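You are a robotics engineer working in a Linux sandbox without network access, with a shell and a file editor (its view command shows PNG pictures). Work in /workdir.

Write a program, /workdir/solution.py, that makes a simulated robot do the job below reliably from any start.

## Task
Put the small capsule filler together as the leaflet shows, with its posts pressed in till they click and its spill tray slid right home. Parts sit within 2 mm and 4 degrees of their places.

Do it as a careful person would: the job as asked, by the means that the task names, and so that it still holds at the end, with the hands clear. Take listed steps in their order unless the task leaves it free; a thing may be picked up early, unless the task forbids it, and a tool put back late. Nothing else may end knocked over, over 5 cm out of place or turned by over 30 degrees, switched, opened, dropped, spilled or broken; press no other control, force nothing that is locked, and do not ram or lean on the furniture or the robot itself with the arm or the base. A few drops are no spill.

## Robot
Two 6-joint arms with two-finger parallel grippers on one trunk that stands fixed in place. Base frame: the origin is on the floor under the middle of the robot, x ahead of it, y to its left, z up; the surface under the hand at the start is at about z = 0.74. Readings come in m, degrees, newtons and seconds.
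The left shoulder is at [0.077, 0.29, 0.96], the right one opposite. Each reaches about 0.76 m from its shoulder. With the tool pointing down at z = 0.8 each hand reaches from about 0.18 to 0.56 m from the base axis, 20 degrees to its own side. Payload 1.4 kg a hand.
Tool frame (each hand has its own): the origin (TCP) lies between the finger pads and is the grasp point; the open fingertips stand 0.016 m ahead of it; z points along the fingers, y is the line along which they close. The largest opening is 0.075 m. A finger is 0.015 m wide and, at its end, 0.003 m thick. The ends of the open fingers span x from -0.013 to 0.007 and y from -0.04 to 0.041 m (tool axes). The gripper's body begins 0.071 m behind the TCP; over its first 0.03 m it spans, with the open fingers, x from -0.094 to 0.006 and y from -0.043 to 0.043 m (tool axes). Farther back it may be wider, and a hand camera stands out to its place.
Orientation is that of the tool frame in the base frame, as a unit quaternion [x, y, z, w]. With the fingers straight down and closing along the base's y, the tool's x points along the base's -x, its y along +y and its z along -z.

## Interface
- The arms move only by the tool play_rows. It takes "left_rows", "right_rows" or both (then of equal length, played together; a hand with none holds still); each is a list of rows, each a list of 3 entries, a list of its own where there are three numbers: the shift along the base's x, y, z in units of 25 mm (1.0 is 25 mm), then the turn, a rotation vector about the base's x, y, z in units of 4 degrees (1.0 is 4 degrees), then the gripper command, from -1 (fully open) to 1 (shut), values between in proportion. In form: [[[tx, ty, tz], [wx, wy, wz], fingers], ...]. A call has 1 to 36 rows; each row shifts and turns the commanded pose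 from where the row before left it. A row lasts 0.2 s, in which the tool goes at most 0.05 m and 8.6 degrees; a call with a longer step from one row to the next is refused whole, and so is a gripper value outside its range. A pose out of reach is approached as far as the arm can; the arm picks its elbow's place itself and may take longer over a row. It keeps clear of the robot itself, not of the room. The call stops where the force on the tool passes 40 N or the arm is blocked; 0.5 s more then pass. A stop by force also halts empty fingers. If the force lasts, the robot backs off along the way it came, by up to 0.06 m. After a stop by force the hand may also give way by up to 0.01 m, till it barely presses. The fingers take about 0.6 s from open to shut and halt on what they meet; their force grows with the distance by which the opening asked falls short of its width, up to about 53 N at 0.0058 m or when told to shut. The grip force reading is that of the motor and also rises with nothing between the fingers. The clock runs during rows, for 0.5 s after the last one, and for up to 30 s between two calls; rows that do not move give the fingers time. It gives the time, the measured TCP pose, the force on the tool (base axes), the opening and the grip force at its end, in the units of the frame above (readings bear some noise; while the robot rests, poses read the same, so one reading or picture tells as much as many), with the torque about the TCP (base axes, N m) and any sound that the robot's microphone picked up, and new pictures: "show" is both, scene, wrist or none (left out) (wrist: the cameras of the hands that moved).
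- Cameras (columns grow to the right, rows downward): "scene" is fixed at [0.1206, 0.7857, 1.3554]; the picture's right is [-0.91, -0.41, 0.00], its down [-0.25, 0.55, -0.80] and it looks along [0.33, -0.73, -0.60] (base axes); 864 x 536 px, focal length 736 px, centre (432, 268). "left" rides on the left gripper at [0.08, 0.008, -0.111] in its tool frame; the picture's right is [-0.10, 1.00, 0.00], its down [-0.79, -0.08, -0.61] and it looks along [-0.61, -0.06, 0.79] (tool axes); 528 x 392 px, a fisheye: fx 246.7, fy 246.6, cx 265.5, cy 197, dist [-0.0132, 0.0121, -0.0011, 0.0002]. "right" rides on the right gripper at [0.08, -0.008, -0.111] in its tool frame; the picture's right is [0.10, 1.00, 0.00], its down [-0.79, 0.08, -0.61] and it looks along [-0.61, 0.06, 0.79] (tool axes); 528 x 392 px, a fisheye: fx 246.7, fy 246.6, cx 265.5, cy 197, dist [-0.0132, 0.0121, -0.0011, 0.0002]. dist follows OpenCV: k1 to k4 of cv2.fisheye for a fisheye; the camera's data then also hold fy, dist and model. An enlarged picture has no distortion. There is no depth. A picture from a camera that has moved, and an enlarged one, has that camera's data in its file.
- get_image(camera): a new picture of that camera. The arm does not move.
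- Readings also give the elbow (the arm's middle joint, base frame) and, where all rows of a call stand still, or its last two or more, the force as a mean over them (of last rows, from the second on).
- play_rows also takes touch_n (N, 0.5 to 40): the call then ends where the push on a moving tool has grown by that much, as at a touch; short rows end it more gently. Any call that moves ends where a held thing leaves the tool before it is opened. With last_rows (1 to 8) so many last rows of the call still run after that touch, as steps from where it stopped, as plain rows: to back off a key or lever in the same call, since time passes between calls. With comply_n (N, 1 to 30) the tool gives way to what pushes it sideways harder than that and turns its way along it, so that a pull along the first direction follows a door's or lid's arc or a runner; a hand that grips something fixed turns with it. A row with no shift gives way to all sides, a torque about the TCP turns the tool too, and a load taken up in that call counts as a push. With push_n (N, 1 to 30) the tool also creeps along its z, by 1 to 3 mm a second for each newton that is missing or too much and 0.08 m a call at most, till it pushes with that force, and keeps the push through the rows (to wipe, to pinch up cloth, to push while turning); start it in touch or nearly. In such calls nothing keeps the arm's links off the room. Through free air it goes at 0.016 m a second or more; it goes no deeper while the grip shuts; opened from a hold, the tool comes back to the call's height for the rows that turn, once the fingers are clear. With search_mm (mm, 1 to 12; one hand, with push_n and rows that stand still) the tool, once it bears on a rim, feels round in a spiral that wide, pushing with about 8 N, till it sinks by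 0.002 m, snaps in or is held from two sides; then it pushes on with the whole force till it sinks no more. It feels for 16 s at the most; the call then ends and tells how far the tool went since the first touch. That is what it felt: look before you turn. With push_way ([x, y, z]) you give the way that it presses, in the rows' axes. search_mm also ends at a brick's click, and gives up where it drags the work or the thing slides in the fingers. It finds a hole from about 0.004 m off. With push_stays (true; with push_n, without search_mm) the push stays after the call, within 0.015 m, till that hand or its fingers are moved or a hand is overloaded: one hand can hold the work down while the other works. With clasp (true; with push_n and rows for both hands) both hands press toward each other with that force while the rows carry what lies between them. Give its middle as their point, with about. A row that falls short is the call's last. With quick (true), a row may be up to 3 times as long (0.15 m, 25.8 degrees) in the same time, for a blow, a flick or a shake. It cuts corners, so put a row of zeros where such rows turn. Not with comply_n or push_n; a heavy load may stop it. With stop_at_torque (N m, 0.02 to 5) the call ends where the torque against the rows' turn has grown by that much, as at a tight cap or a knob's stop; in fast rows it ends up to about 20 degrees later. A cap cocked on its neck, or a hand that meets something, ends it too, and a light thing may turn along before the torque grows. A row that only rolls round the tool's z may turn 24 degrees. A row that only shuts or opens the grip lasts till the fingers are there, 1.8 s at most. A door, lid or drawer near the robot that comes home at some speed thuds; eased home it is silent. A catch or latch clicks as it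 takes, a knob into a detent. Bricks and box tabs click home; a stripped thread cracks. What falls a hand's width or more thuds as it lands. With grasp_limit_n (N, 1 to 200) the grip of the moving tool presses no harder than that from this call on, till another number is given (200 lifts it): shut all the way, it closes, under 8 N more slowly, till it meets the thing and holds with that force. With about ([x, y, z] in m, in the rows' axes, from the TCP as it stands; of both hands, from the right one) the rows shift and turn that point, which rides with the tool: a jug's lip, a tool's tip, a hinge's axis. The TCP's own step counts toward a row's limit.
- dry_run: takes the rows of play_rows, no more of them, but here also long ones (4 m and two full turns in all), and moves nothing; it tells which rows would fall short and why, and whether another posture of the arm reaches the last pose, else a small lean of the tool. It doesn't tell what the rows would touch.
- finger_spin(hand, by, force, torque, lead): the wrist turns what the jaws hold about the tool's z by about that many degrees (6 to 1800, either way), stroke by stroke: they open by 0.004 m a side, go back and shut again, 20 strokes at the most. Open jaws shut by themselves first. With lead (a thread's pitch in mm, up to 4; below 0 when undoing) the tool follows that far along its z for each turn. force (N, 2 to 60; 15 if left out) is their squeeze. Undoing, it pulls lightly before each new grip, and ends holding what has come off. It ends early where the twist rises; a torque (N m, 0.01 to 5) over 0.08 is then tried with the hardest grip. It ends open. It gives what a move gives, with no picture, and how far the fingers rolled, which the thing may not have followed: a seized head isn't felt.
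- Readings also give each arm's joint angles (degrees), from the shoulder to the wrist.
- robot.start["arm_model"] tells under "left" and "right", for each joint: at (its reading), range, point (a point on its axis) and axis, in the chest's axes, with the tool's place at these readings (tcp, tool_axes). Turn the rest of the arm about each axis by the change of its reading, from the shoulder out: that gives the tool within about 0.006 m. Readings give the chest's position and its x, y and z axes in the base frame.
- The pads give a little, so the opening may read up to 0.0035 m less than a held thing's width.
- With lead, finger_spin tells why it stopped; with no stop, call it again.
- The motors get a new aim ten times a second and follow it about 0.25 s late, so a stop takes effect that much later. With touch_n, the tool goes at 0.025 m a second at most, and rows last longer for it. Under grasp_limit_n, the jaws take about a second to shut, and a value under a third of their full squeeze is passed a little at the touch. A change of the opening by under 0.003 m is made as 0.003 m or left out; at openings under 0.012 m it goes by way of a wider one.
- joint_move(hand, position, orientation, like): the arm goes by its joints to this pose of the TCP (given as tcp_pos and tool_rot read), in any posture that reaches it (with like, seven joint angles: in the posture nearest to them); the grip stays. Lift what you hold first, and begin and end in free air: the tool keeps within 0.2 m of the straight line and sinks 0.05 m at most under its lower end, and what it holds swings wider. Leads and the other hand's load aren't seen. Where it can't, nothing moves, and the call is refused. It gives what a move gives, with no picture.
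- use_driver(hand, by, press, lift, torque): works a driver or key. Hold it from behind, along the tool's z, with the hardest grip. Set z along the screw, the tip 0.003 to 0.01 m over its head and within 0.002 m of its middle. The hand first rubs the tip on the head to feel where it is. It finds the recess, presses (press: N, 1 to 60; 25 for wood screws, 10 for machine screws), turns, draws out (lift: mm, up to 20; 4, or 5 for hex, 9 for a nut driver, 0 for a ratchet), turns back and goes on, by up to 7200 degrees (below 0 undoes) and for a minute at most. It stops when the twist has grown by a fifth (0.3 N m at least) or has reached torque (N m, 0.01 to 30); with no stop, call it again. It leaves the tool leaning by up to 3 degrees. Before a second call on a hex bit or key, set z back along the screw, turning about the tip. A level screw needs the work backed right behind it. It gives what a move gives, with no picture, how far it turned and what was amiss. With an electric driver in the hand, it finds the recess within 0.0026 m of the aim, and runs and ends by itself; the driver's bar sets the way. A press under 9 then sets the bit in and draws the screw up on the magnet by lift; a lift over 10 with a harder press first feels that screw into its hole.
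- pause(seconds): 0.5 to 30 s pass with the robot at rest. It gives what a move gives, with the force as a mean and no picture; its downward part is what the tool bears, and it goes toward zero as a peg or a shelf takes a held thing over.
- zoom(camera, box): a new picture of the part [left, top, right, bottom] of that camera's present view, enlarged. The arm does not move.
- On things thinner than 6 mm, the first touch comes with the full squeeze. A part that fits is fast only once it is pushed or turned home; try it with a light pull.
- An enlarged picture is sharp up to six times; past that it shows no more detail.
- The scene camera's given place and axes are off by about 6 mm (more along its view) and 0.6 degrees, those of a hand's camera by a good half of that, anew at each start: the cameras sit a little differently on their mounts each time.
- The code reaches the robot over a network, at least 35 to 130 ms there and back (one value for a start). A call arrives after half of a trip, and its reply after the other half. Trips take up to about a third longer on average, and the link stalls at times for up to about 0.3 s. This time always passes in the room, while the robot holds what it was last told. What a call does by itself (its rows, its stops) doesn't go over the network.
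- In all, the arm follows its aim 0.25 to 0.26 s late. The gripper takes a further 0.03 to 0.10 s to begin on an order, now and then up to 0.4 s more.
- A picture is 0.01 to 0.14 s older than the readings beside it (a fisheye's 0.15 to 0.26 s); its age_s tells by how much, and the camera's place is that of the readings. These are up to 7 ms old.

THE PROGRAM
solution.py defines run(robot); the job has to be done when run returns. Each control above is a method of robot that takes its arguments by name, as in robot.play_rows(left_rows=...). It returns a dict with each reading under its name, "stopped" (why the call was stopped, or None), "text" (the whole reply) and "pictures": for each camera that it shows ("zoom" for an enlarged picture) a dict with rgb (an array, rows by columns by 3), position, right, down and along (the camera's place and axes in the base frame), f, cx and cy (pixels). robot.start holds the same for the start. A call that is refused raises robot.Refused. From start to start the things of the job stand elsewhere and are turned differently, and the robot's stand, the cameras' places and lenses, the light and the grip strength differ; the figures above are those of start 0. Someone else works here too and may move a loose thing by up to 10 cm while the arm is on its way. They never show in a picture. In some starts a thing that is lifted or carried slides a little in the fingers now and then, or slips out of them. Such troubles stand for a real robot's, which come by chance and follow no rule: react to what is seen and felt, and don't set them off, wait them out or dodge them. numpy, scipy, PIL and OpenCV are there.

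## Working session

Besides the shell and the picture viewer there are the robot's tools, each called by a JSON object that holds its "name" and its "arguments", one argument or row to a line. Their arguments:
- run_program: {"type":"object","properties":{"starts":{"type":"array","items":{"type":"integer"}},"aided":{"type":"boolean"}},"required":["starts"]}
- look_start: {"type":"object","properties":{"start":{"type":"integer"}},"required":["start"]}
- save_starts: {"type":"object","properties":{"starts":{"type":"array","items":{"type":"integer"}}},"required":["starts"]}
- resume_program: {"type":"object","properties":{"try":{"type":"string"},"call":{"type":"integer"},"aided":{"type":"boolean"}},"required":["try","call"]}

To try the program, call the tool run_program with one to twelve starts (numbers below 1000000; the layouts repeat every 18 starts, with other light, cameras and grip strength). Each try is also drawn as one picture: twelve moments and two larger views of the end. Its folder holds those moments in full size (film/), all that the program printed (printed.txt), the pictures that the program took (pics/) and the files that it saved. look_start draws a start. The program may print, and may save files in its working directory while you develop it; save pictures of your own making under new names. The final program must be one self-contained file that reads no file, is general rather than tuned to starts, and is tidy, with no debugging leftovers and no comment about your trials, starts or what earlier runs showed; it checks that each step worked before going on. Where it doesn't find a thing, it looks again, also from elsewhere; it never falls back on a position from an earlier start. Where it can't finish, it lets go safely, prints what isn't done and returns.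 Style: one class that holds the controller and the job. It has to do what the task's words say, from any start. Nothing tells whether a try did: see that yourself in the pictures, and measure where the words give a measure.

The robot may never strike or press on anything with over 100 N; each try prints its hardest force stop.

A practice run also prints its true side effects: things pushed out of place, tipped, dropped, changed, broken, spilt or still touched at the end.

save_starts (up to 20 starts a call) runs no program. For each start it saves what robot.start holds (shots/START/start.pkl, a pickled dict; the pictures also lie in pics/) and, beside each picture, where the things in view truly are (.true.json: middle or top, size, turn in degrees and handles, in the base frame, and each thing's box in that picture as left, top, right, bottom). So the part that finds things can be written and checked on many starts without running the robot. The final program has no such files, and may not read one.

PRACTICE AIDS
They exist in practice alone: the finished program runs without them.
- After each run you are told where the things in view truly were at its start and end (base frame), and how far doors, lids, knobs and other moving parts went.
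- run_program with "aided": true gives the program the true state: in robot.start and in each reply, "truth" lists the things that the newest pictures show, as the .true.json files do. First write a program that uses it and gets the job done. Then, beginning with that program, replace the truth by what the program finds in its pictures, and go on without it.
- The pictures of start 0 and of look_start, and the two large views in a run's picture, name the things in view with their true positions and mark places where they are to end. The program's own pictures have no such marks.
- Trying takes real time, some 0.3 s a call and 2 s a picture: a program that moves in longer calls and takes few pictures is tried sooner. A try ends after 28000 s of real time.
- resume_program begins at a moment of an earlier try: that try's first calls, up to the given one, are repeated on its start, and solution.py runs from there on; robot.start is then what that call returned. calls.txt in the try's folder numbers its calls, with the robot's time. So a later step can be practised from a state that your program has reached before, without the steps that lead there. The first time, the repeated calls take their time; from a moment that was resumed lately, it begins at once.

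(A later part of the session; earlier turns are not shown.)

```bash
cd /workdir; sed -n 1,480p dev/job.py
```

```text
from arms import *

TABLE = 0.74
TRAY_FLOOR = TABLE + 4 * MM
Trouble = RuntimeError
SMALL = {"post": ("racked post", "lying post"), "spacer": ("spacer", "lying spacer")}
AWKWARD = 9


class Job:
    def __init__(self, robot):
        self.robot = robot
        self.left, self.right = self.arms = [make_arm(robot.start, side) for side in ("left", "right")]
        self.kinds = all_kinds()
        self.things, self.sightings, self.checked = [], [], []
        self.base, self.noted, self.last_seen, self.clicked = None, 0, {}, False
        self.steps = self.leaflet()
        self.read(robot.start)

    # ---- moving

    def read(self, reply):
        self.reply = reply
        self.clicked |= any(sound in str(reply.get("heard")) for sound in ("snap", "click"))
        for arm in self.arms:
            arm.joints = read_joints(arm, reply)
            arm.gap = reply[arm.side + "_finger_gap"] / MM
            arm.aim = arm.joints if arm.aim is None else arm.aim

    def tool(self, arm):
        return forward(arm, arm.joints + arm.offsets)[0]

    def play(self, arm, aims, hold=1):
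        """Send joint aims as rows."""
        fingers, rows = float(np.clip(1 - 2 * arm.opening / WIDEST, -1, 1)), []
        for joints in aims:
            step = difference(forward(arm, joints)[0], forward(arm, arm.aim)[0])
            count = int(max(np.linalg.norm(step[:3]) / 0.048, np.linalg.norm(step[3:]) / (8.3 * DEG))) + 1
            rows += [[(step[:3] / count / 0.025).tolist(), (step[3:] / count / (4 * DEG)).tolist(), fingers]] * count
            arm.aim = joints
        rows += [[[0, 0, 0], [0, 0, 0], fingers]] * hold
        for first in range(0, len(rows), 36):
            self.read(self.robot.play_rows(**{arm.side + "_rows": rows[first:first + 36]}))
            reasons = [self.reply["stopped"]] + [text for key, text in self.reply.items() if "out of reach" in key]
            if any(reasons):
                arm.aim, arm.adrift = arm.joints, True
                raise Trouble(f"the {arm.side} arm stopped: {next(filter(None, reasons))}")
        if self.has_dropped(arm):
            raise Trouble(f"the {arm.held.kind.name} slipped out of the fingers")

    def has_dropped(self, arm):
        return arm.held is not None and arm.gap < arm.held.gap - 3

    def route(self, arm, targets, pace):
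        """Joint readings, one for each row, along straight lines through the targets."""
        joints, route = arm.joints + arm.offsets, []
        for target in targets:
            start = forward(arm, joints)[0]
            end, miss = solve(arm, target)
            if miss > 3 * MM or (np.abs(np.clip(end - arm.offsets, *arm.limits) + arm.offsets - end) > 2 * DEG).any():
                raise Trouble(f"a place is out of the {arm.side} arm's reach")
            length = np.linalg.norm(target[:3, 3] - start[:3, 3])
            count = int(1.4 * max(length / (pace * MM), np.abs(end - joints).max() / (min(8, 0.4 * pace) * DEG))) + 1
            for share in (1 - np.cos(np.arange(1, count + 1) / count * np.pi)) / 2:
                between = joints + share * (end - joints)
                frame = pose(start[:3, 3] + share * (target[:3, 3] - start[:3, 3]), forward(arm, between)[0][:3, :3])
                exact, miss = solve(arm, frame, between)
                route.append(np.clip((exact if miss < MM else between) - arm.offsets, arm.limits[0] + 2 * DEG, arm.limits[1] - 2 * DEG))
            joints = end
        return route

    def follow(self, arm, route, force=(0, 0, 0), hold=1):
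        """Lead the joints along a route, ahead by what their friction and the wanted force (one, or one a row) take."""
        forces = np.broadcast_to(force, (len(route), 3)) + (UP * arm.held.kind.weight if arm.held else 0)
        last, sense, aims = arm.joints.copy(), np.zeros(6), []
        for joints, push in zip(route, forces):
            moving = np.abs(joints - last) > 0.1 * DEG
            sense[moving], last[moving] = np.sign(joints - last)[moving], joints[moving]
            aims.append(joints + arm.bias + sense * arm.friction + forward(arm, joints + arm.offsets)[1][:3].T @ push / STIFFNESS)
        self.play(arm, aims, hold)
        return sense

    def move(self, arm, *targets, pace=30):
        """A move through free air, from which the arm learns its friction and sag, or after a stop what it is told."""
        arm.parked = False
        start, route = arm.joints, self.route(arm, targets, pace)
        sense = self.follow(arm, route, hold=2)
        if arm.adrift:
            arm.aim, arm.adrift = arm.aim + arm.joints - route[-1], False
        elif not (arm.held and arm.held.kind.weight > 2):
            lag = np.clip(route[-1] - arm.joints, -DEG, DEG) * (np.abs(route[-1] - start) > DEG)
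            arm.bias += 0.35 * lag
            arm.friction = np.clip(arm.friction + 0.1 * lag * sense, 0.3 * FRICTION, 3 * FRICTION)

    def slide(self, arm, *targets, pace=4, force=(0, 0, 0)):
        """A slow move that may touch things."""
        self.follow(arm, self.route(arm, targets, pace), force)

    def trim(self, arm, point, goal, within=0.45):
        """Turn the wrist till a dip would take a point of the tool to a goal.

        A joint at rest moves only in jerks, so each try shakes it loose and lets it settle at a corrected aim."""
        tries = np.zeros(6)
        for attempt in range(12):
            place, levers = swing(arm, point)
            levers = levers * (SHOULDER | WRIST)
            wanted = np.linalg.solve(levers.T @ levers + np.diag(np.where(SHOULDER, 0, 0.04 ** 2)), levers.T @ (goal - place))
            wrong = WRIST & (np.abs(wanted) * np.linalg.norm(levers, axis=0) > within * (1 + attempt / 10) * MM)
            self.trace("trim", attempt, (wanted * np.linalg.norm(levers, axis=0) / MM)[3:5])
            if not wrong.any():
                return
            aim = np.where(wrong, arm.joints + arm.bias + wanted.clip(-2 * DEG, 2 * DEG), arm.aim)
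            self.play(arm, [aim + wrong * shake for shake in SHAKE])
            tries += wrong
            arm.bias += wrong * (aim - arm.joints - arm.bias).clip(-DEG, DEG) / tries.clip(1, 3)

    def dip(self, arm, point, depth):
        """Lower a point of the tool by a depth (mm) with the shoulder alone, whose jerks keep to one line."""
        angle = -depth * MM / swing(arm, point)[1][2, SHOULDER]
        start = np.where(SHOULDER, arm.joints + arm.bias + np.sign(angle) * arm.friction, arm.aim)
        self.play(arm, [start + SHOULDER * angle * share for share in np.linspace(0, 1, 6)[1:]])

    def open(self, arm, opening):
        arm.opening = opening
        self.play(arm, [], hold=4)

    def other(self, arm):
        return self.left if arm is self.right else self.right

    def park(self, *arms):
        for arm in arms:
            if not arm.parked:
                tool = self.tool(arm)
                place = (arm.points[0] + arm.shift)[:2] + (0.22, 0.06 * np.sign(arm.points[0, 1]))
                self.move(arm, raised(tool, max(0, 0.87 - tool[2, 3]) / MM), pose((*place, 0.97), pointing(bearing(arm, place) / DEG)))
                arm.parked = True

    def distances(self, part, frame, ignore=()):
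        """How far (mm) a shape at a frame is from each of the things near it."""
        middle, radius = size_of(part)
        return [distance(part, frame, thing.shape, thing.frame) for thing in self.things if all(thing is not other for other in ignore)
                and apart(carry(frame, middle), thing.frame[:3, 3]) < radius + thing.radius + 25]

    def cost(self, arm, tool, hand, ignore=()):
        """How awkward a pose is, for the arm's reach and for what stands round the hand."""
        effort = strain(arm, tool)
        if effort == np.inf:
            return effort
        over_floor = (carry(tool, hand.points[hand.points[:, 2] < -10 * MM])[:, 2].min() - TRAY_FLOOR) / MM
        return effort + 3 * np.exp(-np.array([over_floor] + self.distances(hand, tool, ignore)) / 3).sum()

    def travel(self, arm, target, low=30):
        """Go to a pose by the lowest way that is clear, with the other arm out of the way."""
        self.park(self.other(arm))
        start, hand = self.tool(arm), hand_shape(max(arm.gap, arm.opening))
        bodies = [(hand, np.eye(4))] + ([(arm.held.shape, arm.held.grip)] if arm.held else [])

        def room(tool):
            return min(min([(carry(tool @ grip, part.points)[:, 2].min() - TABLE) / MM + 18 - low] + self.distances(part, tool @ grip))
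                       for part, grip in bodies)

        wanted, ways = min(18, room(start), room(target)) - 1.5, []
        for lift in (None, 0, 15, 30, 50, 70, 90):
            height = max(start[2, 3], target[2, 3]) / MM + (lift or 0)
            way = [] if lift is None else [raised(end, height - end[2, 3] / MM) for end in (start, target) if height > end[2, 3] / MM + 1]
            if all(solve(arm, frame)[1] < 2 * MM for frame in way):
                ways.append((min(room(forward(arm, joints + arm.offsets)[0]) for joints in self.route(arm, way + [target], 22)), way))
                if ways[-1][0] >= wanted:
                    break
        self.move(arm, *max(ways, key=lambda way: way[0])[1], target, pace=20 if arm.held else 30)

    # ---- looking

    def look(self, arm, points, screened=True):
        """An enlarged view of some points, without what lies behind the fingers or, if screened, behind the assembly."""
        tool = self.tool(arm)
        box = zoom_box(arm.lens, carry(inverse(tool @ arm.mount), points))
        bare = make_view(self.robot.zoom(camera=arm.side, box=box)["pictures"]["zoom"], tool @ arm.mount)
        view = covered(bare, finger_shape(arm.gap), tool)
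        view.bare, view.screens = bare, self.known("base") * screened
        self.trace("zoom", view, points)
        return view

    def view_pose(self, arm, centre, height, roll=0, lean=0):
        """A pose, at most this high (mm) and as near to the wish as the arm allows, whose camera shows a place."""
        options, hand = [], hand_shape(arm.opening)
        for slant in (0, 10, 20, 30, 40):
            for scale in (1, 0.8, 0.6, 1.6):
                for less_roll in (1, 0.5):
                    tool = pose((0, 0, 0), pointing(bearing(arm, centre) / DEG + roll * less_roll, slant))
                    sight = tool[:3, :3] @ (-np.sin(14 * DEG), 0, np.cos(14 * DEG))
                    camera = tool[:3, :3] @ arm.mount[:3, 3]
                    lift = max(height * scale, min(height, 100)) * MM
                    tool[:3, 3] = centre + sight * (lift + camera[2]) / sight[2] - camera
                    outward = (tool[:3, 3] - arm.points[0] - arm.shift)[:2]
                    tool[:2, 3] += unit(outward) * max(0, 0.21 - np.linalg.norm(outward))
                    options.append((abs(slant - lean) / 10 + 6 * abs(1 - scale) + 3 * (1 - less_roll), tool))
        for _, tool in sorted(options, key=lambda option: option[0]):
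            if strain(arm, tool) < 2.5 and min(self.distances(hand, tool) + [99]) > 14:
                return tool
        raise Trouble(f"the {arm.side} camera can't be brought over a place")

    def fits(self, arm, view, sort, frame, reach, yaws, cell, tries=4):
        """Fits of a sort of thing in a view, best first."""
        known = sum(sighting.arm is arm for sighting in self.sightings)
        prior = spread(8, 2.5, sort.slack, 5) if known > 5 else spread(10, 6, 2.5, 4) if known > 2 else spread(12, 10, 5, 5)
        fits = search(view, sort.shape, frame, reach, yaws if sort.period else [0], prior, cell, tries)
        self.trace("fits", sort.name, view, sort.shape, fits)
        return fits

    def sweep(self, arm, name, centre, reach, height):
        """Look from high up for a big thing within reach (mm) of a place, and note it."""
        sort = self.kinds[name]
        size = size_of(sort.shape)[1]
        self.travel(arm, self.view_pose(arm, centre, height))
        view = self.look(arm, circle(centre, min(reach + size, 280)), False)
        fit = self.fits(arm, view, sort, pose(centre), reach, range(0, sort.period, 3), max(2.5, size / 50), 5)[0]
        if fit.score > sort.good:
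            self.note(name, fit.frame, fit.score)

    def comb(self, arm, names, centre, close=False):
        """Note the small things of these sorts that lie round a place; a close look overrules those from afar."""
        height, reach, cell = (70, 30, 0.7) if close else (170, 120, 1.0)
        self.travel(arm, self.view_pose(arm, centre, height))
        view = self.look(arm, circle(centre, reach + max(size_of(self.kinds[name].shape)[1] for name in names)), False)
        for thing in self.known("base", "spill tray", "blue plate", "yellow plate", "red plate", "tamper"):
            view = covered(view, thing.shape, thing.frame)
        if close:
            self.forget(*(thing for thing in self.known(*names) if apart(self.middle(thing), centre) < 12))
            self.checked.append(centre)
        for name in names:
            sort = self.kinds[name]
            yaws = range(0, sort.period, int(120 / size_of(sort.shape)[1]) + 1)
            for fit in self.fits(arm, view, sort, pose(centre) @ sort.rest, reach, yaws, cell, 4 if close else 7):
                if fit.score > sort.good:
                    self.note(name, fit.frame, fit.score).sure = close
        self.weed(names)

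    def weed(self, names):
        """Forget sightings of small things that can't be right, and all but the best of those at one place."""
        kept = []
        for thing in sorted(self.known(*names), key=lambda thing: -thing.sure - thing.score + 0.08 * thing.kind.lies):
            place = self.middle(thing)
            taken = [self.middle(other) for other in kept + self.known("socket") * (thing.kind.name != "racked post")]
            room = min(distance(thing.shape, thing.frame, card.shape, card.frame) for card in self.known("leaflet"))
            if room < 0 or any(apart(place, other) < 12 for other in taken + self.checked * (not thing.sure)):
                self.forget(thing)
            else:
                kept.append(thing)

    def seek(self, arm, name, centre, reach=130):
        """The things of a sort that are known, or else those that a search finds: round a place first, then all over the bench."""
        names = SMALL.get(name, (name,))
        near = [centre + np.r_[shift, 0] * MM for shift in ((0, 0), (-70, 0), (50, 80), (50, -80), (-50, 120), (-50, -120))]
        far = [np.array((x, y, centre[2])) for x in (0.3, 0.48) for y in np.arange(-0.45, 0.46, 0.15)]
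        for k, place in enumerate(near + sorted(far, key=lambda place: apart(place, centre))):
            if self.known(*names):
                break
            looker = self.nearer(arm, place)
            try:
                self.comb(looker, names, place) if name in SMALL else self.sweep(looker, name, place, reach, 160 if k else 255)
            except Trouble as trouble:
                self.recover(trouble)
        if not self.known(*names):
            self.checked = []
            raise Trouble(f"the {name} was not found")
        return self.known(*names)

    def nearer(self, arm, place):
        """An arm, or the other one if a place is too far for the first."""
        return arm if apart(place, arm.points[0]) < max(500, apart(place, self.other(arm).points[0])) else self.other(arm)

    def note(self, name, frame, score=1.0):
        sort = self.kinds[name]
        middle, radius = size_of(sort.shape)
        self.noted += 1
        thing = Record(kind=sort, shape=sort.shape, frame=frame, score=score, number=self.noted,
                       radius=radius + np.linalg.norm(middle) / MM, guided=False, sure=False, tries=0)
        self.things.append(thing)
        return thing

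    def forget(self, *things):
        self.things = [thing for thing in self.things if all(thing is not other for other in things)]

    def known(self, *names):
        return [thing for thing in self.things if thing.kind.name in names]

    def middle(self, thing):
        return carry(thing.frame, size_of(thing.shape)[0])

    def locate(self, arm, thing, reach=14):
        """Correct a thing's place from where the hand is now; false if it is not there."""
        radius = size_of(thing.shape)[1]
        view = self.look(arm, extent(thing.shape, thing.frame, reach + 4), thing is not self.base)
        fit = self.fits(arm, view, thing.kind, thing.frame, reach, range(-9, 10, 3), min(1.5, 0.4 + radius / 60), 3)[0]
        if fit.score > thing.kind.good:
            thing.frame, thing.score = fit.frame, fit.score
        return fit.score > thing.kind.good

    # ---- learning where the hands truly are

    def sight(self, arm, fit, view, mark=None, height=TABLE):
        """Learn from a fit of the fingers, or of a marked thing that lies level."""
        tilt = 0.3 if height == TABLE else 0.8
        covariance = np.linalg.inv(fit.info * np.outer(UNITS, UNITS) + 1e-4 * np.eye(6))
        covariance += np.diag(np.square((0.7, 0.7, 0.7, tilt, tilt, 0.2) if mark else (0.1, 0.1, 0.1, 0.4, 0.4, 0.4)))
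        seen = inverse(view.camera) @ fit.frame
        self.sightings.append(Record(arm=arm, mark=mark, joints=arm.joints, seen=seen,
                                     frame=flat_pose(*fit.frame[:2, 3], height, heading(fit.frame)),
                                     weight=np.linalg.inv(np.linalg.cholesky(covariance))))
        errors = adjust(self.arms, self.sightings)
        self.trace("adjusted", np.array(errors).round(), arm.offsets / DEG, arm.shift / MM)
        frame = self.tool(arm) @ arm.mount @ seen
        return flat_pose(*frame[:2, 3], height, heading(frame))

    def find_fingers(self, arm):
        sights = []
        for opening in (18, WIDEST):
            self.open(arm, opening)
            view = self.look(arm, carry(self.tool(arm), block((-15, 20), (-58, 58), (-45, 25)).corners)).bare
            view.camera = arm.mount
            sights.append((view, finger_shape(arm.gap)))
        guesses = [pose(np.array([x, y, 0]) * MM) for x in range(-12, 13, 4) for y in range(-8, 9, 4)]
        fits = [refine(sights, guess, spread(5, 5, 0.4, 0.4), 2.5, np.eye(4)) for guess in guesses]
        fit = max(fits, key=lambda fit: fit.score)
        self.trace("fits", "fingers", *sights[0], [fit])
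        if fit.score > 0.5:
            self.sight(arm, fit, sights[0][0])

    def calibrate(self, arm, name, centre, views):
        """Find a thing that lies level at the height of a place and look at it from several sides: (height, roll, lean) each."""
        for view_height, roll, lean in views:
            thing = self.seek(arm, name, centre, 170)[0]
            self.travel(arm, self.view_pose(arm, self.middle(thing), view_height, roll, lean))
            view = self.look(arm, extent(thing.shape, thing.frame, 35), False)
            yaws = [flip + yaw for flip in ((0, 180) if name == "base" else (0,)) for yaw in range(-9, 10, 3)]
            fit = self.fits(arm, view, thing.kind, thing.frame, 45, yaws, 2, 5)[0]
            if fit.score < thing.kind.good:
                self.forget(thing)
                continue
            own = [sighting.mark for sighting in self.sightings if sighting.arm is arm]
            moved = len(own) > 3 and thing.number in own and apart(fit.frame[:3, 3], thing.frame[:3, 3]) > 15
            if moved or abs(wrap(heading(fit.frame) - heading(thing.frame))) > 1:
                thing.number = self.noted = self.noted + 1
            thing.frame = self.sight(arm, fit, view, thing.number, centre[2])
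        return self.seek(arm, name, centre, 170)[0]

    def complete_rack(self, tray):
        """The posts stand in a row of sockets along one end of their tray: note all four at the end where some were seen."""
        seen = self.known("racked post")
        rows = [carry(tray.frame, np.array([(x, y, 4) for x in SOCKET_PLACES]) * MM) for y in (SOCKET_ROW, -SOCKET_ROW)]
        row = max(rows, key=lambda row: sum(apart(place, post.frame[:3, 3]) < 15 for place in row for post in seen))
        self.forget(*seen)
        for place in row:
            self.note("socket", pose(place))
            self.note("racked post", pose(place))
        self.weed(SMALL["spacer"])

    def survey_tray(self, arm, name, parts):
        """Find an arm's tray and the big parts on it, and calibrate the arm on the first of them; gives the floor's middle."""
        self.park(*self.arms)
        self.find_fingers(arm)
        tray = self.seek(arm, name, np.array([0.41, arm.points[0, 1], TABLE]), 160)[0]
        self.forget(tray)
        centre = np.r_[tray.frame[:2, 3], TRAY_FLOOR]
        self.calibrate(arm, parts[0], centre, [(160, 0, 0), (100, 70, 0), (100, -70, 0), (100, 0, 20), (100, 0, 0)])
        tray = self.seek(arm, name, np.r_[centre[:2], TABLE], 60)[0]
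        tray.frame = flat_pose(*tray.frame[:2, 3], TABLE, heading(tray.frame))
        for part in parts:
            self.seek(arm, part, centre, 170)
        return np.r_[tray.frame[:2, 3], TRAY_FLOOR]

    def survey(self):
        """Find the trays, the base and the loose parts, and calibrate both hands on them."""
        self.things = []
        plates = self.survey_tray(self.right, "plate tray", ("red plate", "yellow plate", "blue plate", "tamper"))
        posts = self.survey_tray(self.left, "post tray", ("spill tray",))
        self.last_seen = {step.name: posts if step.arm is self.left else plates for step in self.steps}
        self.note("leaflet", pose(np.r_[(plates + posts)[:2] / 2 + (0.23, 0), TABLE]))
        for x, y in ((-90, 100), (90, 100), (90, -100), (-90, -100)):
            self.comb(self.left, SMALL["spacer"] + ("racked post",), posts + np.array([x, y, 0]) * MM)
        self.complete_rack(self.known("post tray")[0])
        for arm in self.arms:
            self.base = self.calibrate(arm, "base", np.r_[(plates + posts)[:2] / 2, TABLE], [(75, 0, 0), (80, 60, 0), (80, -60, 0), (70, 0, 20)])

    # ---- taking and putting

    def stance(self, arm, sort, frame):
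        """Where a thing at a frame rests; a round thing is taken to face away from the arm."""
        stance = frame @ inverse(sort.rest)
        return stance if sort.period else stance @ flat_pose(0, 0, 0, bearing(arm, stance[:3, 3]) - heading(stance))

    def blindness(self, arm, tool, hand, thing, frame):
        """How badly the hand's camera would see the base and a thing just over its seat at a frame."""
        base, tool = self.base, raised(tool, 8)
        if thing is base or apart(frame[:3, 3], base.frame[:3, 3]) > 75:
            return 0
        eye = carry(tool, arm.mount[:3, 3])
        of_thing = hidden(carry(raised(frame, 8), thing.shape.points), eye, base.shape, base.frame, 2).mean()
        of_base = hidden(carry(base.frame, base.kind.shape.points), eye, hand, tool).mean()
        return 6 * of_thing + 40 * max(0, of_base - 0.45)

    def best_place(self, arm, thing, grip, hand, places, bound=np.inf):
        """The cheapest (cost, frame) of places, each a (cost, frame), for a thing held at a grip."""
        best = (bound, None)
        for price, frame in sorted(places, key=lambda place: place[0]):
            tool = frame @ inverse(grip)
            price += self.cost(arm, tool, hand, [thing]) if price < best[0] else 0
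            price += self.blindness(arm, tool, hand, thing, frame) if price < best[0] else 0
            best = (price, frame) if price < best[0] else best
        return best

    def plan(self, arm, thing, places, frame=None):
        """The (cost, grip) that best suits both the taking of a thing, where it is or at a frame, and one of its places."""
        stance = self.stance(arm, thing.kind, thing.frame if frame is None else frame)
        hands, options = {opening: hand_shape(opening) for opening in {grip.opening for grip in thing.kind.grips}}, []
        for grip in thing.kind.grips:
            tool = grip_pose(grip, stance)
            options.append((grip.cost + self.cost(arm, tool, hands[grip.opening], [thing]), grip, tool))
        best = (np.inf, None)
        for price, grip, tool in sorted(options, key=lambda option: option[0]):
            if price < best[0]:
                hold = inverse(tool) @ stance @ thing.kind.rest
                more, place = self.best_place(arm, thing, hold, hands[grip.opening], places, best[0] - price)
                best = best if place is None else (price + more, grip)
        return best

    def approach(self, arm, thing, places):
        """Hover over a thing and see that it is still there; gives the grip, or None if the thing is gone."""
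        for _ in range(4):
            price, grip = self.plan(arm, thing, places)
            if price > 3 * AWKWARD:
                raise Trouble(f"there is no way to take the {thing.kind.name}")
            self.trace("grip", thing.kind.name, price, grip.heading, grip.lean)
            tool = grip_pose(grip, self.stance(arm, thing.kind, thing.frame))
            hover = (carry(thing.frame, thing.shape.points)[:, 2].max() - carry(tool, PINCH)[2]) / MM + 8
            arm.opening = grip.opening
            self.travel(arm, raised(tool, hover + 17))
            if not self.locate(arm, thing):
                return None
            truer = grip_pose(grip, self.stance(arm, thing.kind, thing.frame))
            if np.abs(difference(truer, tool) / UNITS).max() < 8:
                self.move(arm, raised(truer, hover), pace=12)
                return grip if self.locate(arm, thing, 6) else None
        return None

    def take(self, arm, thing, grip):
        """Go down round a thing and shut the fingers on it; false if they came up empty."""
        stance = self.stance(arm, thing.kind, thing.frame)
        tool, frame = grip_pose(grip, stance), stance @ thing.kind.rest
        self.move(arm, raised(tool, 3), pace=8)
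        self.trim(arm, PINCH, carry(tool, PINCH), 1.5)
        for _ in range(3):
            height = difference(self.tool(arm), tool)[2] / MM
            if height > 1.2:
                self.dip(arm, PINCH, height + 0.3)
        self.trace("at grip", difference(self.tool(arm), tool) / UNITS)
        return self.shut(arm, thing, frame, grip)

    def shut(self, arm, thing, frame, grip):
        self.open(arm, 0)
        self.trace("gap", arm.gap, grip.width)
        if not max(3.5, grip.width - 6) < arm.gap < grip.width + 2:
            self.open(arm, grip.opening)
            self.rise(arm)
            return False
        pinched = carry(inverse(frame), carry(grip_pose(grip, frame @ inverse(thing.kind.rest)), PINCH))
        thing.grip, thing.gap, thing.opening = inverse(self.tool(arm)) @ frame, arm.gap, grip.opening
        thing.grip[1, 3] -= carry(thing.grip, pinched)[1]
        self.forget(thing)
        if thing.kind.name == "racked post":
            thing.kind, thing.shape = self.kinds["post"], self.kinds["post"].shape
        arm.held, thing.score = thing, 0
        return True

    def release(self, arm, rise=30):
        """Open the fingers and lift them off; gives the thing."""
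        thing = arm.held
        thing.frame, arm.held = self.tool(arm) @ thing.grip, None
        arm.opening = min(thing.opening, thing.gap + 12)
```

```bash
cd /workdir; sed -n 481,943p dev/job.py
```

```text
        self.follow(arm, [arm.joints] * 3)
        self.move(arm, raised(self.tool(arm), rise), pace=8)
        return thing

    def rise(self, arm):
        """Lift the hand straight up till it and its load clear the posts."""
        tool = self.tool(arm)
        lowest = carry(tool @ arm.held.grip, arm.held.shape.points)[:, 2].min() if arm.held else carry(tool, PINCH)[2]
        height = POST_TOP + 18 - (lowest - TABLE) / MM
        if height > 0:
            self.move(arm, raised(tool, height), pace=8)

    def free_places(self, thing):
        """(cost, frame) of a few clear places on the trays where a thing could be laid, turned every way."""
        sort, spots = thing.kind, []
        if sort.name == "post":
            return [(0, socket.frame @ flat_pose(0, 0, 0, yaw * DEG)) for socket in self.known("socket") for yaw in range(0, 360, 30)
                    if all(apart(socket.frame[:3, 3], post.frame[:3, 3]) > 20 for post in self.known("racked post"))]
        trays, size = self.known("post tray", "plate tray"), size_of(sort.shape)[1]
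        disc = shape([ring(0, 0, 5, size)], [cylinder(size, 0, 20)])
        for tray in trays:
            steps = np.linspace(size - 115, 115 - size, 7)
            for place in carry(tray.frame, np.array(lattice(steps, steps, 4)) * MM):
                near = np.array(self.distances(disc, pose(place), [thing, *trays]))
                reach = min(apart(place, arm.points[0]) for arm in self.arms)
                spots.append((4 * np.exp(-near / 12).sum() + ((reach - 340) / 80) ** 2 + apart(place, thing.frame[:3, 3]) / 400, place))
        chosen = []
        for price, place in sorted(spots, key=lambda spot: spot[0]):
            if len(chosen) < 4 and all(apart(place, other) > 70 for _, other in chosen):
                chosen.append((price, place))
        return [(price, flat_pose(*place, yaw * DEG) @ sort.rest) for price, place in chosen for yaw in range(0, 360, 30)]

    def put_down(self, arm, places):
        """Lay the held thing at the best of some places, and note it there."""
        held = arm.held
        place = self.best_place(arm, held, held.grip, hand_shape(held.opening), places)[1]
        if place is None:
            place = self.tool(arm) @ held.grip
            place = raised(place, (TRAY_FLOOR - carry(place, held.shape.points)[:, 2].min()) / MM)
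        tool = place @ inverse(held.grip)
        self.travel(arm, raised(tool, 20))
        self.slide(arm, raised(tool, -2), pace=3)
        self.note("racked post" if held.kind.name == "post" else held.kind.name, place)
        self.release(arm)

    def recover(self, trouble):
        """After a mishap: take note of a lost part, leave one that is in its guides, and lift the hands clear."""
        self.say("Trying again:", trouble)
        self.trace("TROUBLE", str(trouble))
        for arm in self.arms:
            try:
                if self.has_dropped(arm):
                    self.last_seen[arm.held.kind.part] = np.r_[(self.tool(arm) @ arm.held.grip)[:2, 3], TRAY_FLOOR]
                    arm.held, self.checked = None, []
                elif arm.held and (arm.held.guided or arm.held is self.base):
                    self.release(arm)
                if not arm.parked:
                    self.rise(arm)
            except (Trouble, self.robot.Refused) as further:
                self.say("And:", further)

    # ---- the base

    def base_places(self):
        """Where the base could stand, in easy reach of both hands and with its open side toward the left one."""
        trays = np.array([tray.frame[:3, 3] for tray in self.known("post tray", "plate tray")])
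        room_needed = joined(self.base.kind.shape, self.kinds["spill tray"].shape, (0, -56, BASE_TOP))
        places = []
        for x in trays[:, 0].min() + np.arange(-0.05, 0.08, 0.02):
            for y in trays[:, 1].mean() + np.arange(-0.06, 0.061, 0.015):
                frame = flat_pose(x, y, TABLE, bearing(self.right, (x, y)) + np.pi)
                reach = np.array([apart((x, y), arm.points[0]) for arm in self.arms])
                near = np.array(self.distances(room_needed, frame, [self.base]))
                places.append((np.sum(((reach - 390) / (55, 100)) ** 2) + 4 * np.exp(-near / 9).sum() + max(0, 0.335 - x) / 0.008, frame))
        return sorted(places, key=lambda place: place[0])

    def place_base(self):
        """Carry the base, just above the table, to where both hands can work on it."""
        arm = self.left
        for _ in range(5):
            if not self.known("base"):
                self.base = self.calibrate(arm, "base", np.r_[self.base.frame[:2, 3], TABLE], [(70, 0, 10)])
            base, goal = self.base, self.base_places()[0][1]
            self.trace("base goal", base.frame, goal)
            if apart(goal[:3, 3], base.frame[:3, 3]) < 25 and abs(wrap(heading(goal) - heading(base.frame))) < 15 * DEG:
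                return
            places = [(abs(off) / 12, goal @ flat_pose(0, 0, 0, off * DEG)) for off in (0, 10, -10, 45, -45, 90, -90)]
            arm = min(self.arms, key=lambda arm: self.plan(arm, base, places)[0])
            grip = self.approach(arm, base, places)
            if grip and self.take_base(arm, grip):
                tool = self.best_place(arm, base, base.grip, hand_shape(WIDEST), places + [(99, base.frame)])[1] @ inverse(base.grip)
                self.move(arm, raised(self.tool(arm), 12), pace=5)
                self.travel(arm, raised(tool, 12), low=8)
                self.slide(arm, raised(tool, -2), pace=3)
                self.release(arm)
            self.forget(base)
        raise Trouble("the base could not be set in place")

    def take_base(self, arm, grip):
        """Hook one finger over the base's front, set the other down behind the back stop, and shut them."""
        base = self.base
        tool = grip_pose(grip, base.frame)
        front = -base.frame[:3, 1] * MM
        self.move(arm, raised(pose(3 * front) @ tool, 7), pace=5)
        self.trace("hook", difference(self.tool(arm), tool) / UNITS)
        self.slide(arm, raised(pose(-4 * front) @ tool, 7), pace=3)
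        self.trace("hooked", difference(self.tool(arm), tool) / UNITS)
        self.slide(arm, raised(pose(-4 * front) @ tool, -5), pace=3)
        self.trace("down", difference(self.tool(arm), tool) / UNITS)
        return self.shut(arm, base, base.frame, grip)

    # ---- fitting parts

    def route_for(self, step, thing, seats):
        """The arm that is to take a thing and the places it may go to: its seats, or where it would lie better for taking again."""
        arm = step.arm
        if thing.kind.name == "lying spacer":
            ends = (thing.frame, thing.frame @ pose((0, 0, SPACER_LENGTH * MM), turn((np.pi, 0, 0))))
            thing.frame = min(ends, key=lambda frame: self.plan(arm, thing, seats, frame)[0])
        price = self.plan(arm, thing, seats)[0]
        if price > AWKWARD and thing.kind.name != "racked post":
            stops = [(cost + self.plan(arm, thing, seats, frame)[0], frame) for cost, frame in self.free_places(thing)]
            prices = [self.plan(each, thing, stops)[0] for each in self.arms]
            self.trace("relay", price, prices)
            if min(prices) < price:
                return self.arms[np.argmin(prices)], stops
        return arm, seats

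    def fetch(self, step):
        """Pick up a part in a way that suits one of its seats."""
        seats = [(price, self.base.frame @ seat) for price, seat in step.seats]
        for _ in range(12):
            things = self.seek(step.arm, step.name, self.last_seen[step.name])
            thing = min(things, key=lambda thing: thing.tries + thing.kind.lies / 2 + apart(thing.frame[:3, 3], self.base.frame[:3, 3]) / 2000)
            place = self.last_seen[step.name] = np.r_[self.middle(thing)[:2], TRAY_FLOOR]
            thing.tries += 1
            if thing.sure or not thing.kind.lies:
                arm, places = self.route_for(step, thing, seats)
                grip = self.approach(arm, thing, places)
                if grip and self.take(arm, thing, grip):
                    self.move(arm, raised(self.tool(arm), 24), pace=6)
                    if places is seats:
                        return
                    self.watch_held(arm)
                    self.put_down(arm, places)
                    continue
            self.forget(thing)
            if step.name in SMALL:
                self.comb(self.nearer(step.arm, place), SMALL[step.name], place, close=True)
        raise Trouble(f"the {step.name} could not be taken")

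    def watch_held(self, arm):
        """See how the held part sits in the fingers, and whether it has slid there; gives the view."""
        held, tool = arm.held, self.tool(arm)
        frame, pinch = tool @ held.grip, tool @ pose(PINCH)
        view = self.look(arm, extent(held.shape, frame, 14))
        mapping = np.kron(np.eye(2), tool[:3, :3])
        mapping[:3, 3:] = np.cross(tool[:3, :3].T, frame[:3, 3] - pinch[:3, 3]).T
        snug, loose = (mapping @ np.diag(np.square(play * UNITS)) @ mapping.T for play in ((1.5, 0.7, 1.2, 0.8, 1.2, 1), (4, 0.7, 4, 1, 6, 1)))
        fit = max((refine([(view, held.shape)], frame, snug, blur) for blur in (1, 2.5)), key=lambda fit: fit.score)
        if fit.score < max(held.kind.good + 0.05, 0.88 * held.score):
            def merit(other):
                return other.score * min(1, other.count / (0.75 * fit.count + 1))

            slips = [pose(np.array([x, 0, z]) * MM, turn((0, pitch * DEG, 0))) for x, z in ((0, 0), (4, 3), (-4, -3), (0, 7), (8, 6), (-8, -6), (3, 12))
                     for pitch in (0, 7, -7, 15, -15, 25, -25, 36, -36)]
            rough = max((refine([(view, held.shape)], pinch @ slip @ inverse(pinch) @ frame, loose, 3) for slip in slips), key=merit)
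            slid = refine([(view, held.shape)], rough.frame, snug, 1)
            self.trace("slid?", fit.score, merit(slid), np.linalg.solve(mapping, difference(slid.frame, frame)) / UNITS)
            fit = slid if merit(slid) > max(fit.score + 0.08, held.kind.good + 0.08) else fit
        self.trace("fits", "held " + held.kind.name, view, held.shape, [fit])
        self.trace("in hand", np.linalg.solve(mapping, difference(fit.frame, frame)) / UNITS, arm.gap)
        if fit.score < 0.6 * held.kind.good:
            raise Trouble(f"the {held.kind.name} can't be made out in the fingers")
        held.grip, held.score = inverse(tool) @ fit.frame, fit.score
        view.screens = []
        return view

    def watch_base(self, arm, reach, part, frame, views=()):
        """Correct the base's place from where the hand is now, looking past a part at a frame."""
        base = self.base
        views = [covered(view, part, frame) for view in (self.look(arm, extent(base.shape, base.frame, 8 + reach), False), *views)]
        level, prior = flat_pose(*base.frame[:2, 3], TABLE, heading(base.frame)), spread(6, 2.5, 0.7, 3)
        guesses = [base.frame]
        if reach:
            yaws = range(-6, 7, 3) if reach < 40 else range(-45, 46, 3)
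            guesses += [fit.frame for fit in search(views[0], base.shape, level, reach, yaws, prior, 1.5, 2)]
        fit = max((refine([(view, base.shape) for view in views], guess, prior, 1.5) for guess in guesses), key=lambda fit: fit.score)
        self.trace("fits", "assembly", views[0], base.shape, [fit])
        if fit.score > 0.38:
            base.frame = fit.frame
        return fit.score > 0.38

    def watch(self, arm, reach=0):
        """See both the held part and the base, searching farther for the base if it has moved."""
        view = self.watch_held(arm)
        if not any(self.watch_base(arm, each, arm.held.shape, self.tool(arm) @ arm.held.grip, [view]) for each in (reach, 30, 110)):
            raise Trouble("the base is not where it stood")

    def offset(self, arm, seat):
        """Where the held part is (mm, degrees) from a seat, along the base's axes."""
        return difference(inverse(self.base.frame) @ self.tool(arm) @ arm.held.grip, seat) / UNITS

    def over(self, arm, seat, height):
        """The tool's pose that has the held part a height (mm) over a seat."""
        return self.base.frame @ raised(seat, height) @ inverse(arm.held.grip)

    def bring(self, step):
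        """Carry the held part over the best of its seats; gives that seat."""
        arm, held = step.arm, step.arm.held
        hand = hand_shape(min(held.opening, held.gap + 12))
        self.watch_held(arm)
        for _ in range(4):
            price, frame = self.best_place(arm, held, held.grip, hand, [(price, self.base.frame @ seat) for price, seat in step.seats])
            self.trace("bring", price)
            if price > 3 * AWKWARD:
                break
            seat, step.offered = inverse(self.base.frame) @ frame, True
            self.travel(arm, self.over(arm, seat, step.entry - seat[2, 3] / MM + 20))
            self.watch(arm, 16)
            if np.abs(self.offset(arm, seat)[:2]).max() < 12:
                return seat
        raise Trouble(f"the {step.name} can't be brought to its place")

    def offer(self, arm, seat, entry, depth):
        """Line the held part up just over a height (mm) above its seat, and dip it to a depth below that."""
        for attempt in range(3):
            self.move(arm, *(self.over(arm, seat, entry + more) for more in ((12, 4.5) if attempt else (4.5,))), pace=5)
            self.watch(arm)
            if (np.abs(self.offset(arm, seat) - (0, 0, entry + 4.5, 0, 0, 0)) < (4, 4, 2.5, 2.2, 2.2, 2.2)).all():
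                break
        self.trim(arm, arm.held.grip[:3, 3], (self.base.frame @ raised(seat, entry - 0.5))[:3, 3])
        self.trace("lined up", entry, self.offset(arm, seat))
        self.dip(arm, arm.held.grip[:3, 3], self.offset(arm, seat)[2] - entry + depth)
        self.trace("dipped", entry, self.offset(arm, seat))

    def lower(self, arm, seat, height, pace=2.5):
        self.slide(arm, self.over(arm, seat, height), pace=pace)
        self.trace("lowered", height, self.offset(arm, seat))

    def wiggle(self, arm, force):
        """Push (N) while the wrist circles a little."""
        angles = np.arange(12) * np.pi / 3
        circles = np.c_[np.zeros((12, 3)), np.cos(angles), np.sin(angles), np.sin(angles / 2)] * DEG
        self.follow(arm, [*(arm.joints + circles), arm.joints], force)

    def thread(self, arm, seat, entry):
        """Lower the held part into or onto its guides, which it meets at a height (mm) over its seat."""
        for along, across in ((0, 0), (0, 0), (1.3, 0), (-1.3, 0), (0, 1), (0, -1), (2.6, 0), (-2.6, 0)):
            axes = self.base.frame[:3, :3].T @ turn(UP * heading(self.tool(arm)))
            aim = pose(axes @ (along, across, 0) * MM) @ seat
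            self.offer(arm, aim, entry, 4)
            self.lower(arm, aim, entry - 8)
            if self.offset(arm, seat)[2] > entry - 4:
                self.wiggle(arm, -3 * UP)
                self.lower(arm, aim, entry - 8)
            self.watch(arm)
            if self.offset(arm, seat)[2] < entry - 4 and np.abs(self.offset(arm, seat)[:2]).max() < 3.5:
                arm.held.guided = True
                return
            self.trace("STUCK", self.offset(arm, seat))
            self.move(arm, raised(self.tool(arm), np.clip(entry + 11 - self.offset(arm, seat)[2], 8, 25)), pace=5)
        raise Trouble(f"the {arm.held.kind.name} does not go in")

    def feed(self, arm, seat):
        """Lay the spill tray's far edge on the base, and push it into the mouth of its rails."""
        for across in (0, 0, 1.2, -1.2, 0, 2.2, -2.2):
            aim = pose((across * MM, 0, 0)) @ seat
            self.offer(arm, aim, 0, 1.5)
            arm.held.guided = True
            for again in (True, False):
                self.slide(arm, self.over(arm, pose((0, 15 * MM, 0)) @ aim, -2), pace=2)
                if self.offset(arm, seat)[1] > 10 or not again:
                    break
                self.wiggle(arm, 2 * self.base.frame[:3, 1] - UP)
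            self.watch(arm)
            _, depth, height = self.offset(arm, seat)[:3]
            self.trace("fed", self.offset(arm, seat))
            if depth > 9 and height < 3:
                return
            self.slide(arm, pose(-self.base.frame[:3, 1] * (depth + 4) * MM) @ self.tool(arm), pace=3)
            arm.held.guided = False
            self.move(arm, raised(self.tool(arm), 11), pace=5)
        raise Trouble("the spill tray missed its rails")

    def press(self, arm, seat):
        """Push a post down, harder each time, till it clicks. One that is held from the side is left to be taken again."""
        ramp = np.r_[np.linspace(0.2, 1, 9), 1, 1, 0.6, 0.3, 0.1, 0]
        for force in (24, 29, 34):
            if self.clicked or arm.held.kind.lies:
                return
            self.follow(arm, [arm.joints] * len(ramp), np.outer(ramp, -UP * force))
            self.trace("pressed", force, self.offset(arm, seat), self.clicked)
            if self.offset(arm, seat)[2] < -4 and not self.clicked:
                arm.held.guided = False
                raise Trouble("the post gave way without a click")

    def settle(self, arm, seat):
        """Lead a part down its guides, jiggling it where it binds."""
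        for depth in (1, -1, -3):
            self.lower(arm, seat, depth, 4)
            if self.offset(arm, seat)[2] < 3.5:
                return
            self.wiggle(arm, -3 * UP)

    def slide_in(self, arm, seat):
        """Push the spill tray along its rails till it meets the back stop."""
        for beyond in range(8):
            goal = min(self.offset(arm, seat)[1] + 24, 2 + beyond / 2)
            self.slide(arm, self.over(arm, pose((0, goal * MM, 0)) @ seat, -1), pace=3)
            self.watch(arm, 12)
            self.trace("slid", self.offset(arm, seat))
            if goal > 2 and self.offset(arm, seat)[1] > -0.7:
                return

    def inspect(self, step):
        """Look for a part in its guides; gives the thing, or None if it is not there. Its offset from home is noted."""
        arm, sort = step.arm, self.kinds[step.name]
        for outlook in (None, (85, 0, 15), (85, 45, 15), (85, -45, 15)):
            home = self.base.frame @ step.home
            if outlook:
                arm.opening = WIDEST
                self.travel(arm, self.view_pose(arm, carry(home, size_of(sort.shape)[0]), *outlook))
            elif apart(self.tool(arm)[:3, 3], home[:3, 3]) > 70:
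                continue
            if not any(self.watch_base(arm, reach, sort.shape, home) for reach in (12, 110)):
                continue
            home, way = self.base.frame @ step.home, self.base.frame[:3, :3] @ step.way * MM
            view = self.look(arm, np.vstack([extent(sort.shape, pose(way * out) @ home, 6) for out in (0, step.run)]))
            prior = spread(0.4, 0.4, 1.5, 1)
            prior[:3, :3] += 9 * np.outer(way, way)
            fits = [refine([(view, sort.shape)], pose(way * out) @ home, prior, 1.5) for out in np.arange(0, step.run + 2, 3)]
            fit = max(fits, key=lambda fit: fit.score * (fit.count > 35))
            self.trace("fits", "set " + step.name, view, sort.shape, [fit])
            step.offset = difference(inverse(self.base.frame) @ fit.frame, step.home) / UNITS
            if fit.score > 0.85 * sort.good and fit.count > 35 and step.offset[:3] @ step.way > -3.5:
                self.trace("lies", step.offset)
                thing = self.note(step.name, fit.frame, fit.score)
                self.forget(thing)
                thing.guided = step.offset[:3] @ step.way < step.run - 3
                return thing
        return None

    def leaflet(self):
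        """The steps in their order. A part meets its guides at the height entry and runs along them to its home (mm)."""
        def step(name, arm, place, entry, yaws, lifts=(0,), play=1.8):
            home = pose(np.array(place) * MM)
            seats = [(abs(yaw) / 200 * (len(yaws) > 2) + lift / 20, raised(home, lift) @ flat_pose(0, 0, 0, (yaw + 90 * (len(yaws) > 2)) * DEG))
                     for yaw in yaws for lift in lifts]
            return Record(name=name, arm=arm, home=home, entry=entry, seats=seats, way=UP, run=entry - place[2], play=play,
                          offered=False, done=False)

        spill = step("spill tray", self.left, (0, 0.25, BASE_TOP), BASE_TOP, [0], play=1.0)
        spill.seats, spill.way, spill.run = [(0, pose((0, -58 * MM, 0)) @ spill.home)], np.array([0, -1, 0]), 48
        steps, height, any_way = [spill], BASE_TOP + COLLAR + SPACER_LENGTH, range(-150, 181, 30)
        steps += [step("post", self.left, (x, y, BASE_TOP - PIN), BASE_TOP, any_way, play=0.7) for x, y in POST_PLACES]
        steps += [step("spacer", self.left, (x, y, BASE_TOP + COLLAR), POST_TOP, any_way, (0, 22, 42)) for x, y in POST_PLACES]
        for colour, thickness in (("blue", 9), ("yellow", 9), ("red", 12)):
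            steps.append(step(colour + " plate", self.right, (0, 0, height), POST_TOP, (0, 180)))
            height += thickness
        return steps + [step("tamper", self.right, (0, 0, height - TAMPER_PINS), height, (0, 180))]

    def lead_in(self, step, thing):
        """Get hold of a step's part in its guides, taking it where it already is or bringing it there; gives its seat."""
        arm = step.arm
        if thing:
            grip = self.approach(arm, thing, [(0, thing.frame)])
            if not (grip and self.take(arm, thing, grip)):
                raise Trouble(f"the {step.name} could not be taken again")
            if thing.guided:
                self.watch(arm)
                return step.home @ flat_pose(0, 0, 0, heading(self.tool(arm) @ thing.grip) - heading(self.base.frame)) if not thing.kind.period else step.home
            self.move(arm, raised(self.tool(arm), 15), pace=6)
        elif not arm.held:
            self.fetch(step)
        seat = self.bring(step)
        if step.name == "spill tray":
            self.feed(arm, seat)
            return step.home
        self.thread(arm, seat, step.entry - seat[2, 3] / MM)
        return seat

    def is_home(self, step):
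        return step.offset[:3] @ step.way < step.play and np.abs(step.offset[3:5]).max() < 3

    def update_base(self):
        """Give the base the shape that it has with the finished parts on it."""
        self.base.shape = self.base.kind.shape
        for step in self.steps:
            if step.done:
                self.base.shape = joined(self.base.shape, self.kinds[step.name].shape, step.home[:3, 3] / MM)

    def install(self, step):
        """Carry out one step of the leaflet and see that the part sits as it should, trying again where it doesn't."""
        arm, self.clicked, driven = step.arm, False, 0
        drive = {"spill tray": self.slide_in, "post": self.press}.get(step.name, self.settle)
        self.update_base()
        for attempt in range(12):
            try:
                thing = None
                if step.offered and not arm.held:
                    thing = self.inspect(step)
                    step.offered = thing is not None
                    step.done = step.offered and self.is_home(step) and (step.name != "post" or driven > 2) or step.name == "post" and self.clicked
                if step.done:
                    return
                drive(arm, self.lead_in(step, thing))
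                driven += 1
                self.release(arm, max(30, POST_TOP + 12 - (carry(self.tool(arm), PINCH)[2] - TABLE) / MM))
            except (Trouble, self.robot.Refused) as trouble:
                self.recover(trouble)
                if arm.held and attempt % 2:
                    self.persist(lambda: self.put_down(arm, self.free_places(arm.held)))
        raise Trouble(f"the {step.name} could not be fitted")

    def check_spill_tray(self):
        """While it can still be reached, see that the spill tray has stayed home."""
        step = self.steps[0]
        step.done = False
        self.update_base()
        if self.inspect(step) and not self.is_home(step):
            self.install(step)
        step.done = True

    def persist(self, action):
        for attempt in range(3):
            try:
                return action()
            except (Trouble, self.robot.Refused) as trouble:
                self.recover(trouble)
        raise Trouble("the work could not be set up")

    def assemble(self):
        self.persist(self.survey)
        self.trace("save", "survey")
        self.persist(self.place_base)
        self.work()

    def work(self):
        for step in self.steps:
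            if not step.done:
                self.trace("save", "step%d" % [each is step for each in self.steps].index(True))
                if step.name == "blue plate":
                    self.persist(self.check_spill_tray)
                self.install(step)
        self.update_base()

    def leave(self):
        """Lay down whatever is still held and take both hands clear."""
        for arm in self.arms:
            for _ in range(3):
                try:
                    if arm.held:
                        self.put_down(arm, self.free_places(arm.held))
                    self.park(arm)
                except (Trouble, self.robot.Refused) as trouble:
                    self.recover(trouble)

    def trace(self, *details):
        pass

    def say(self, *words):
        self.trace("SAY", *words) if words[0] == "And:" else None
```

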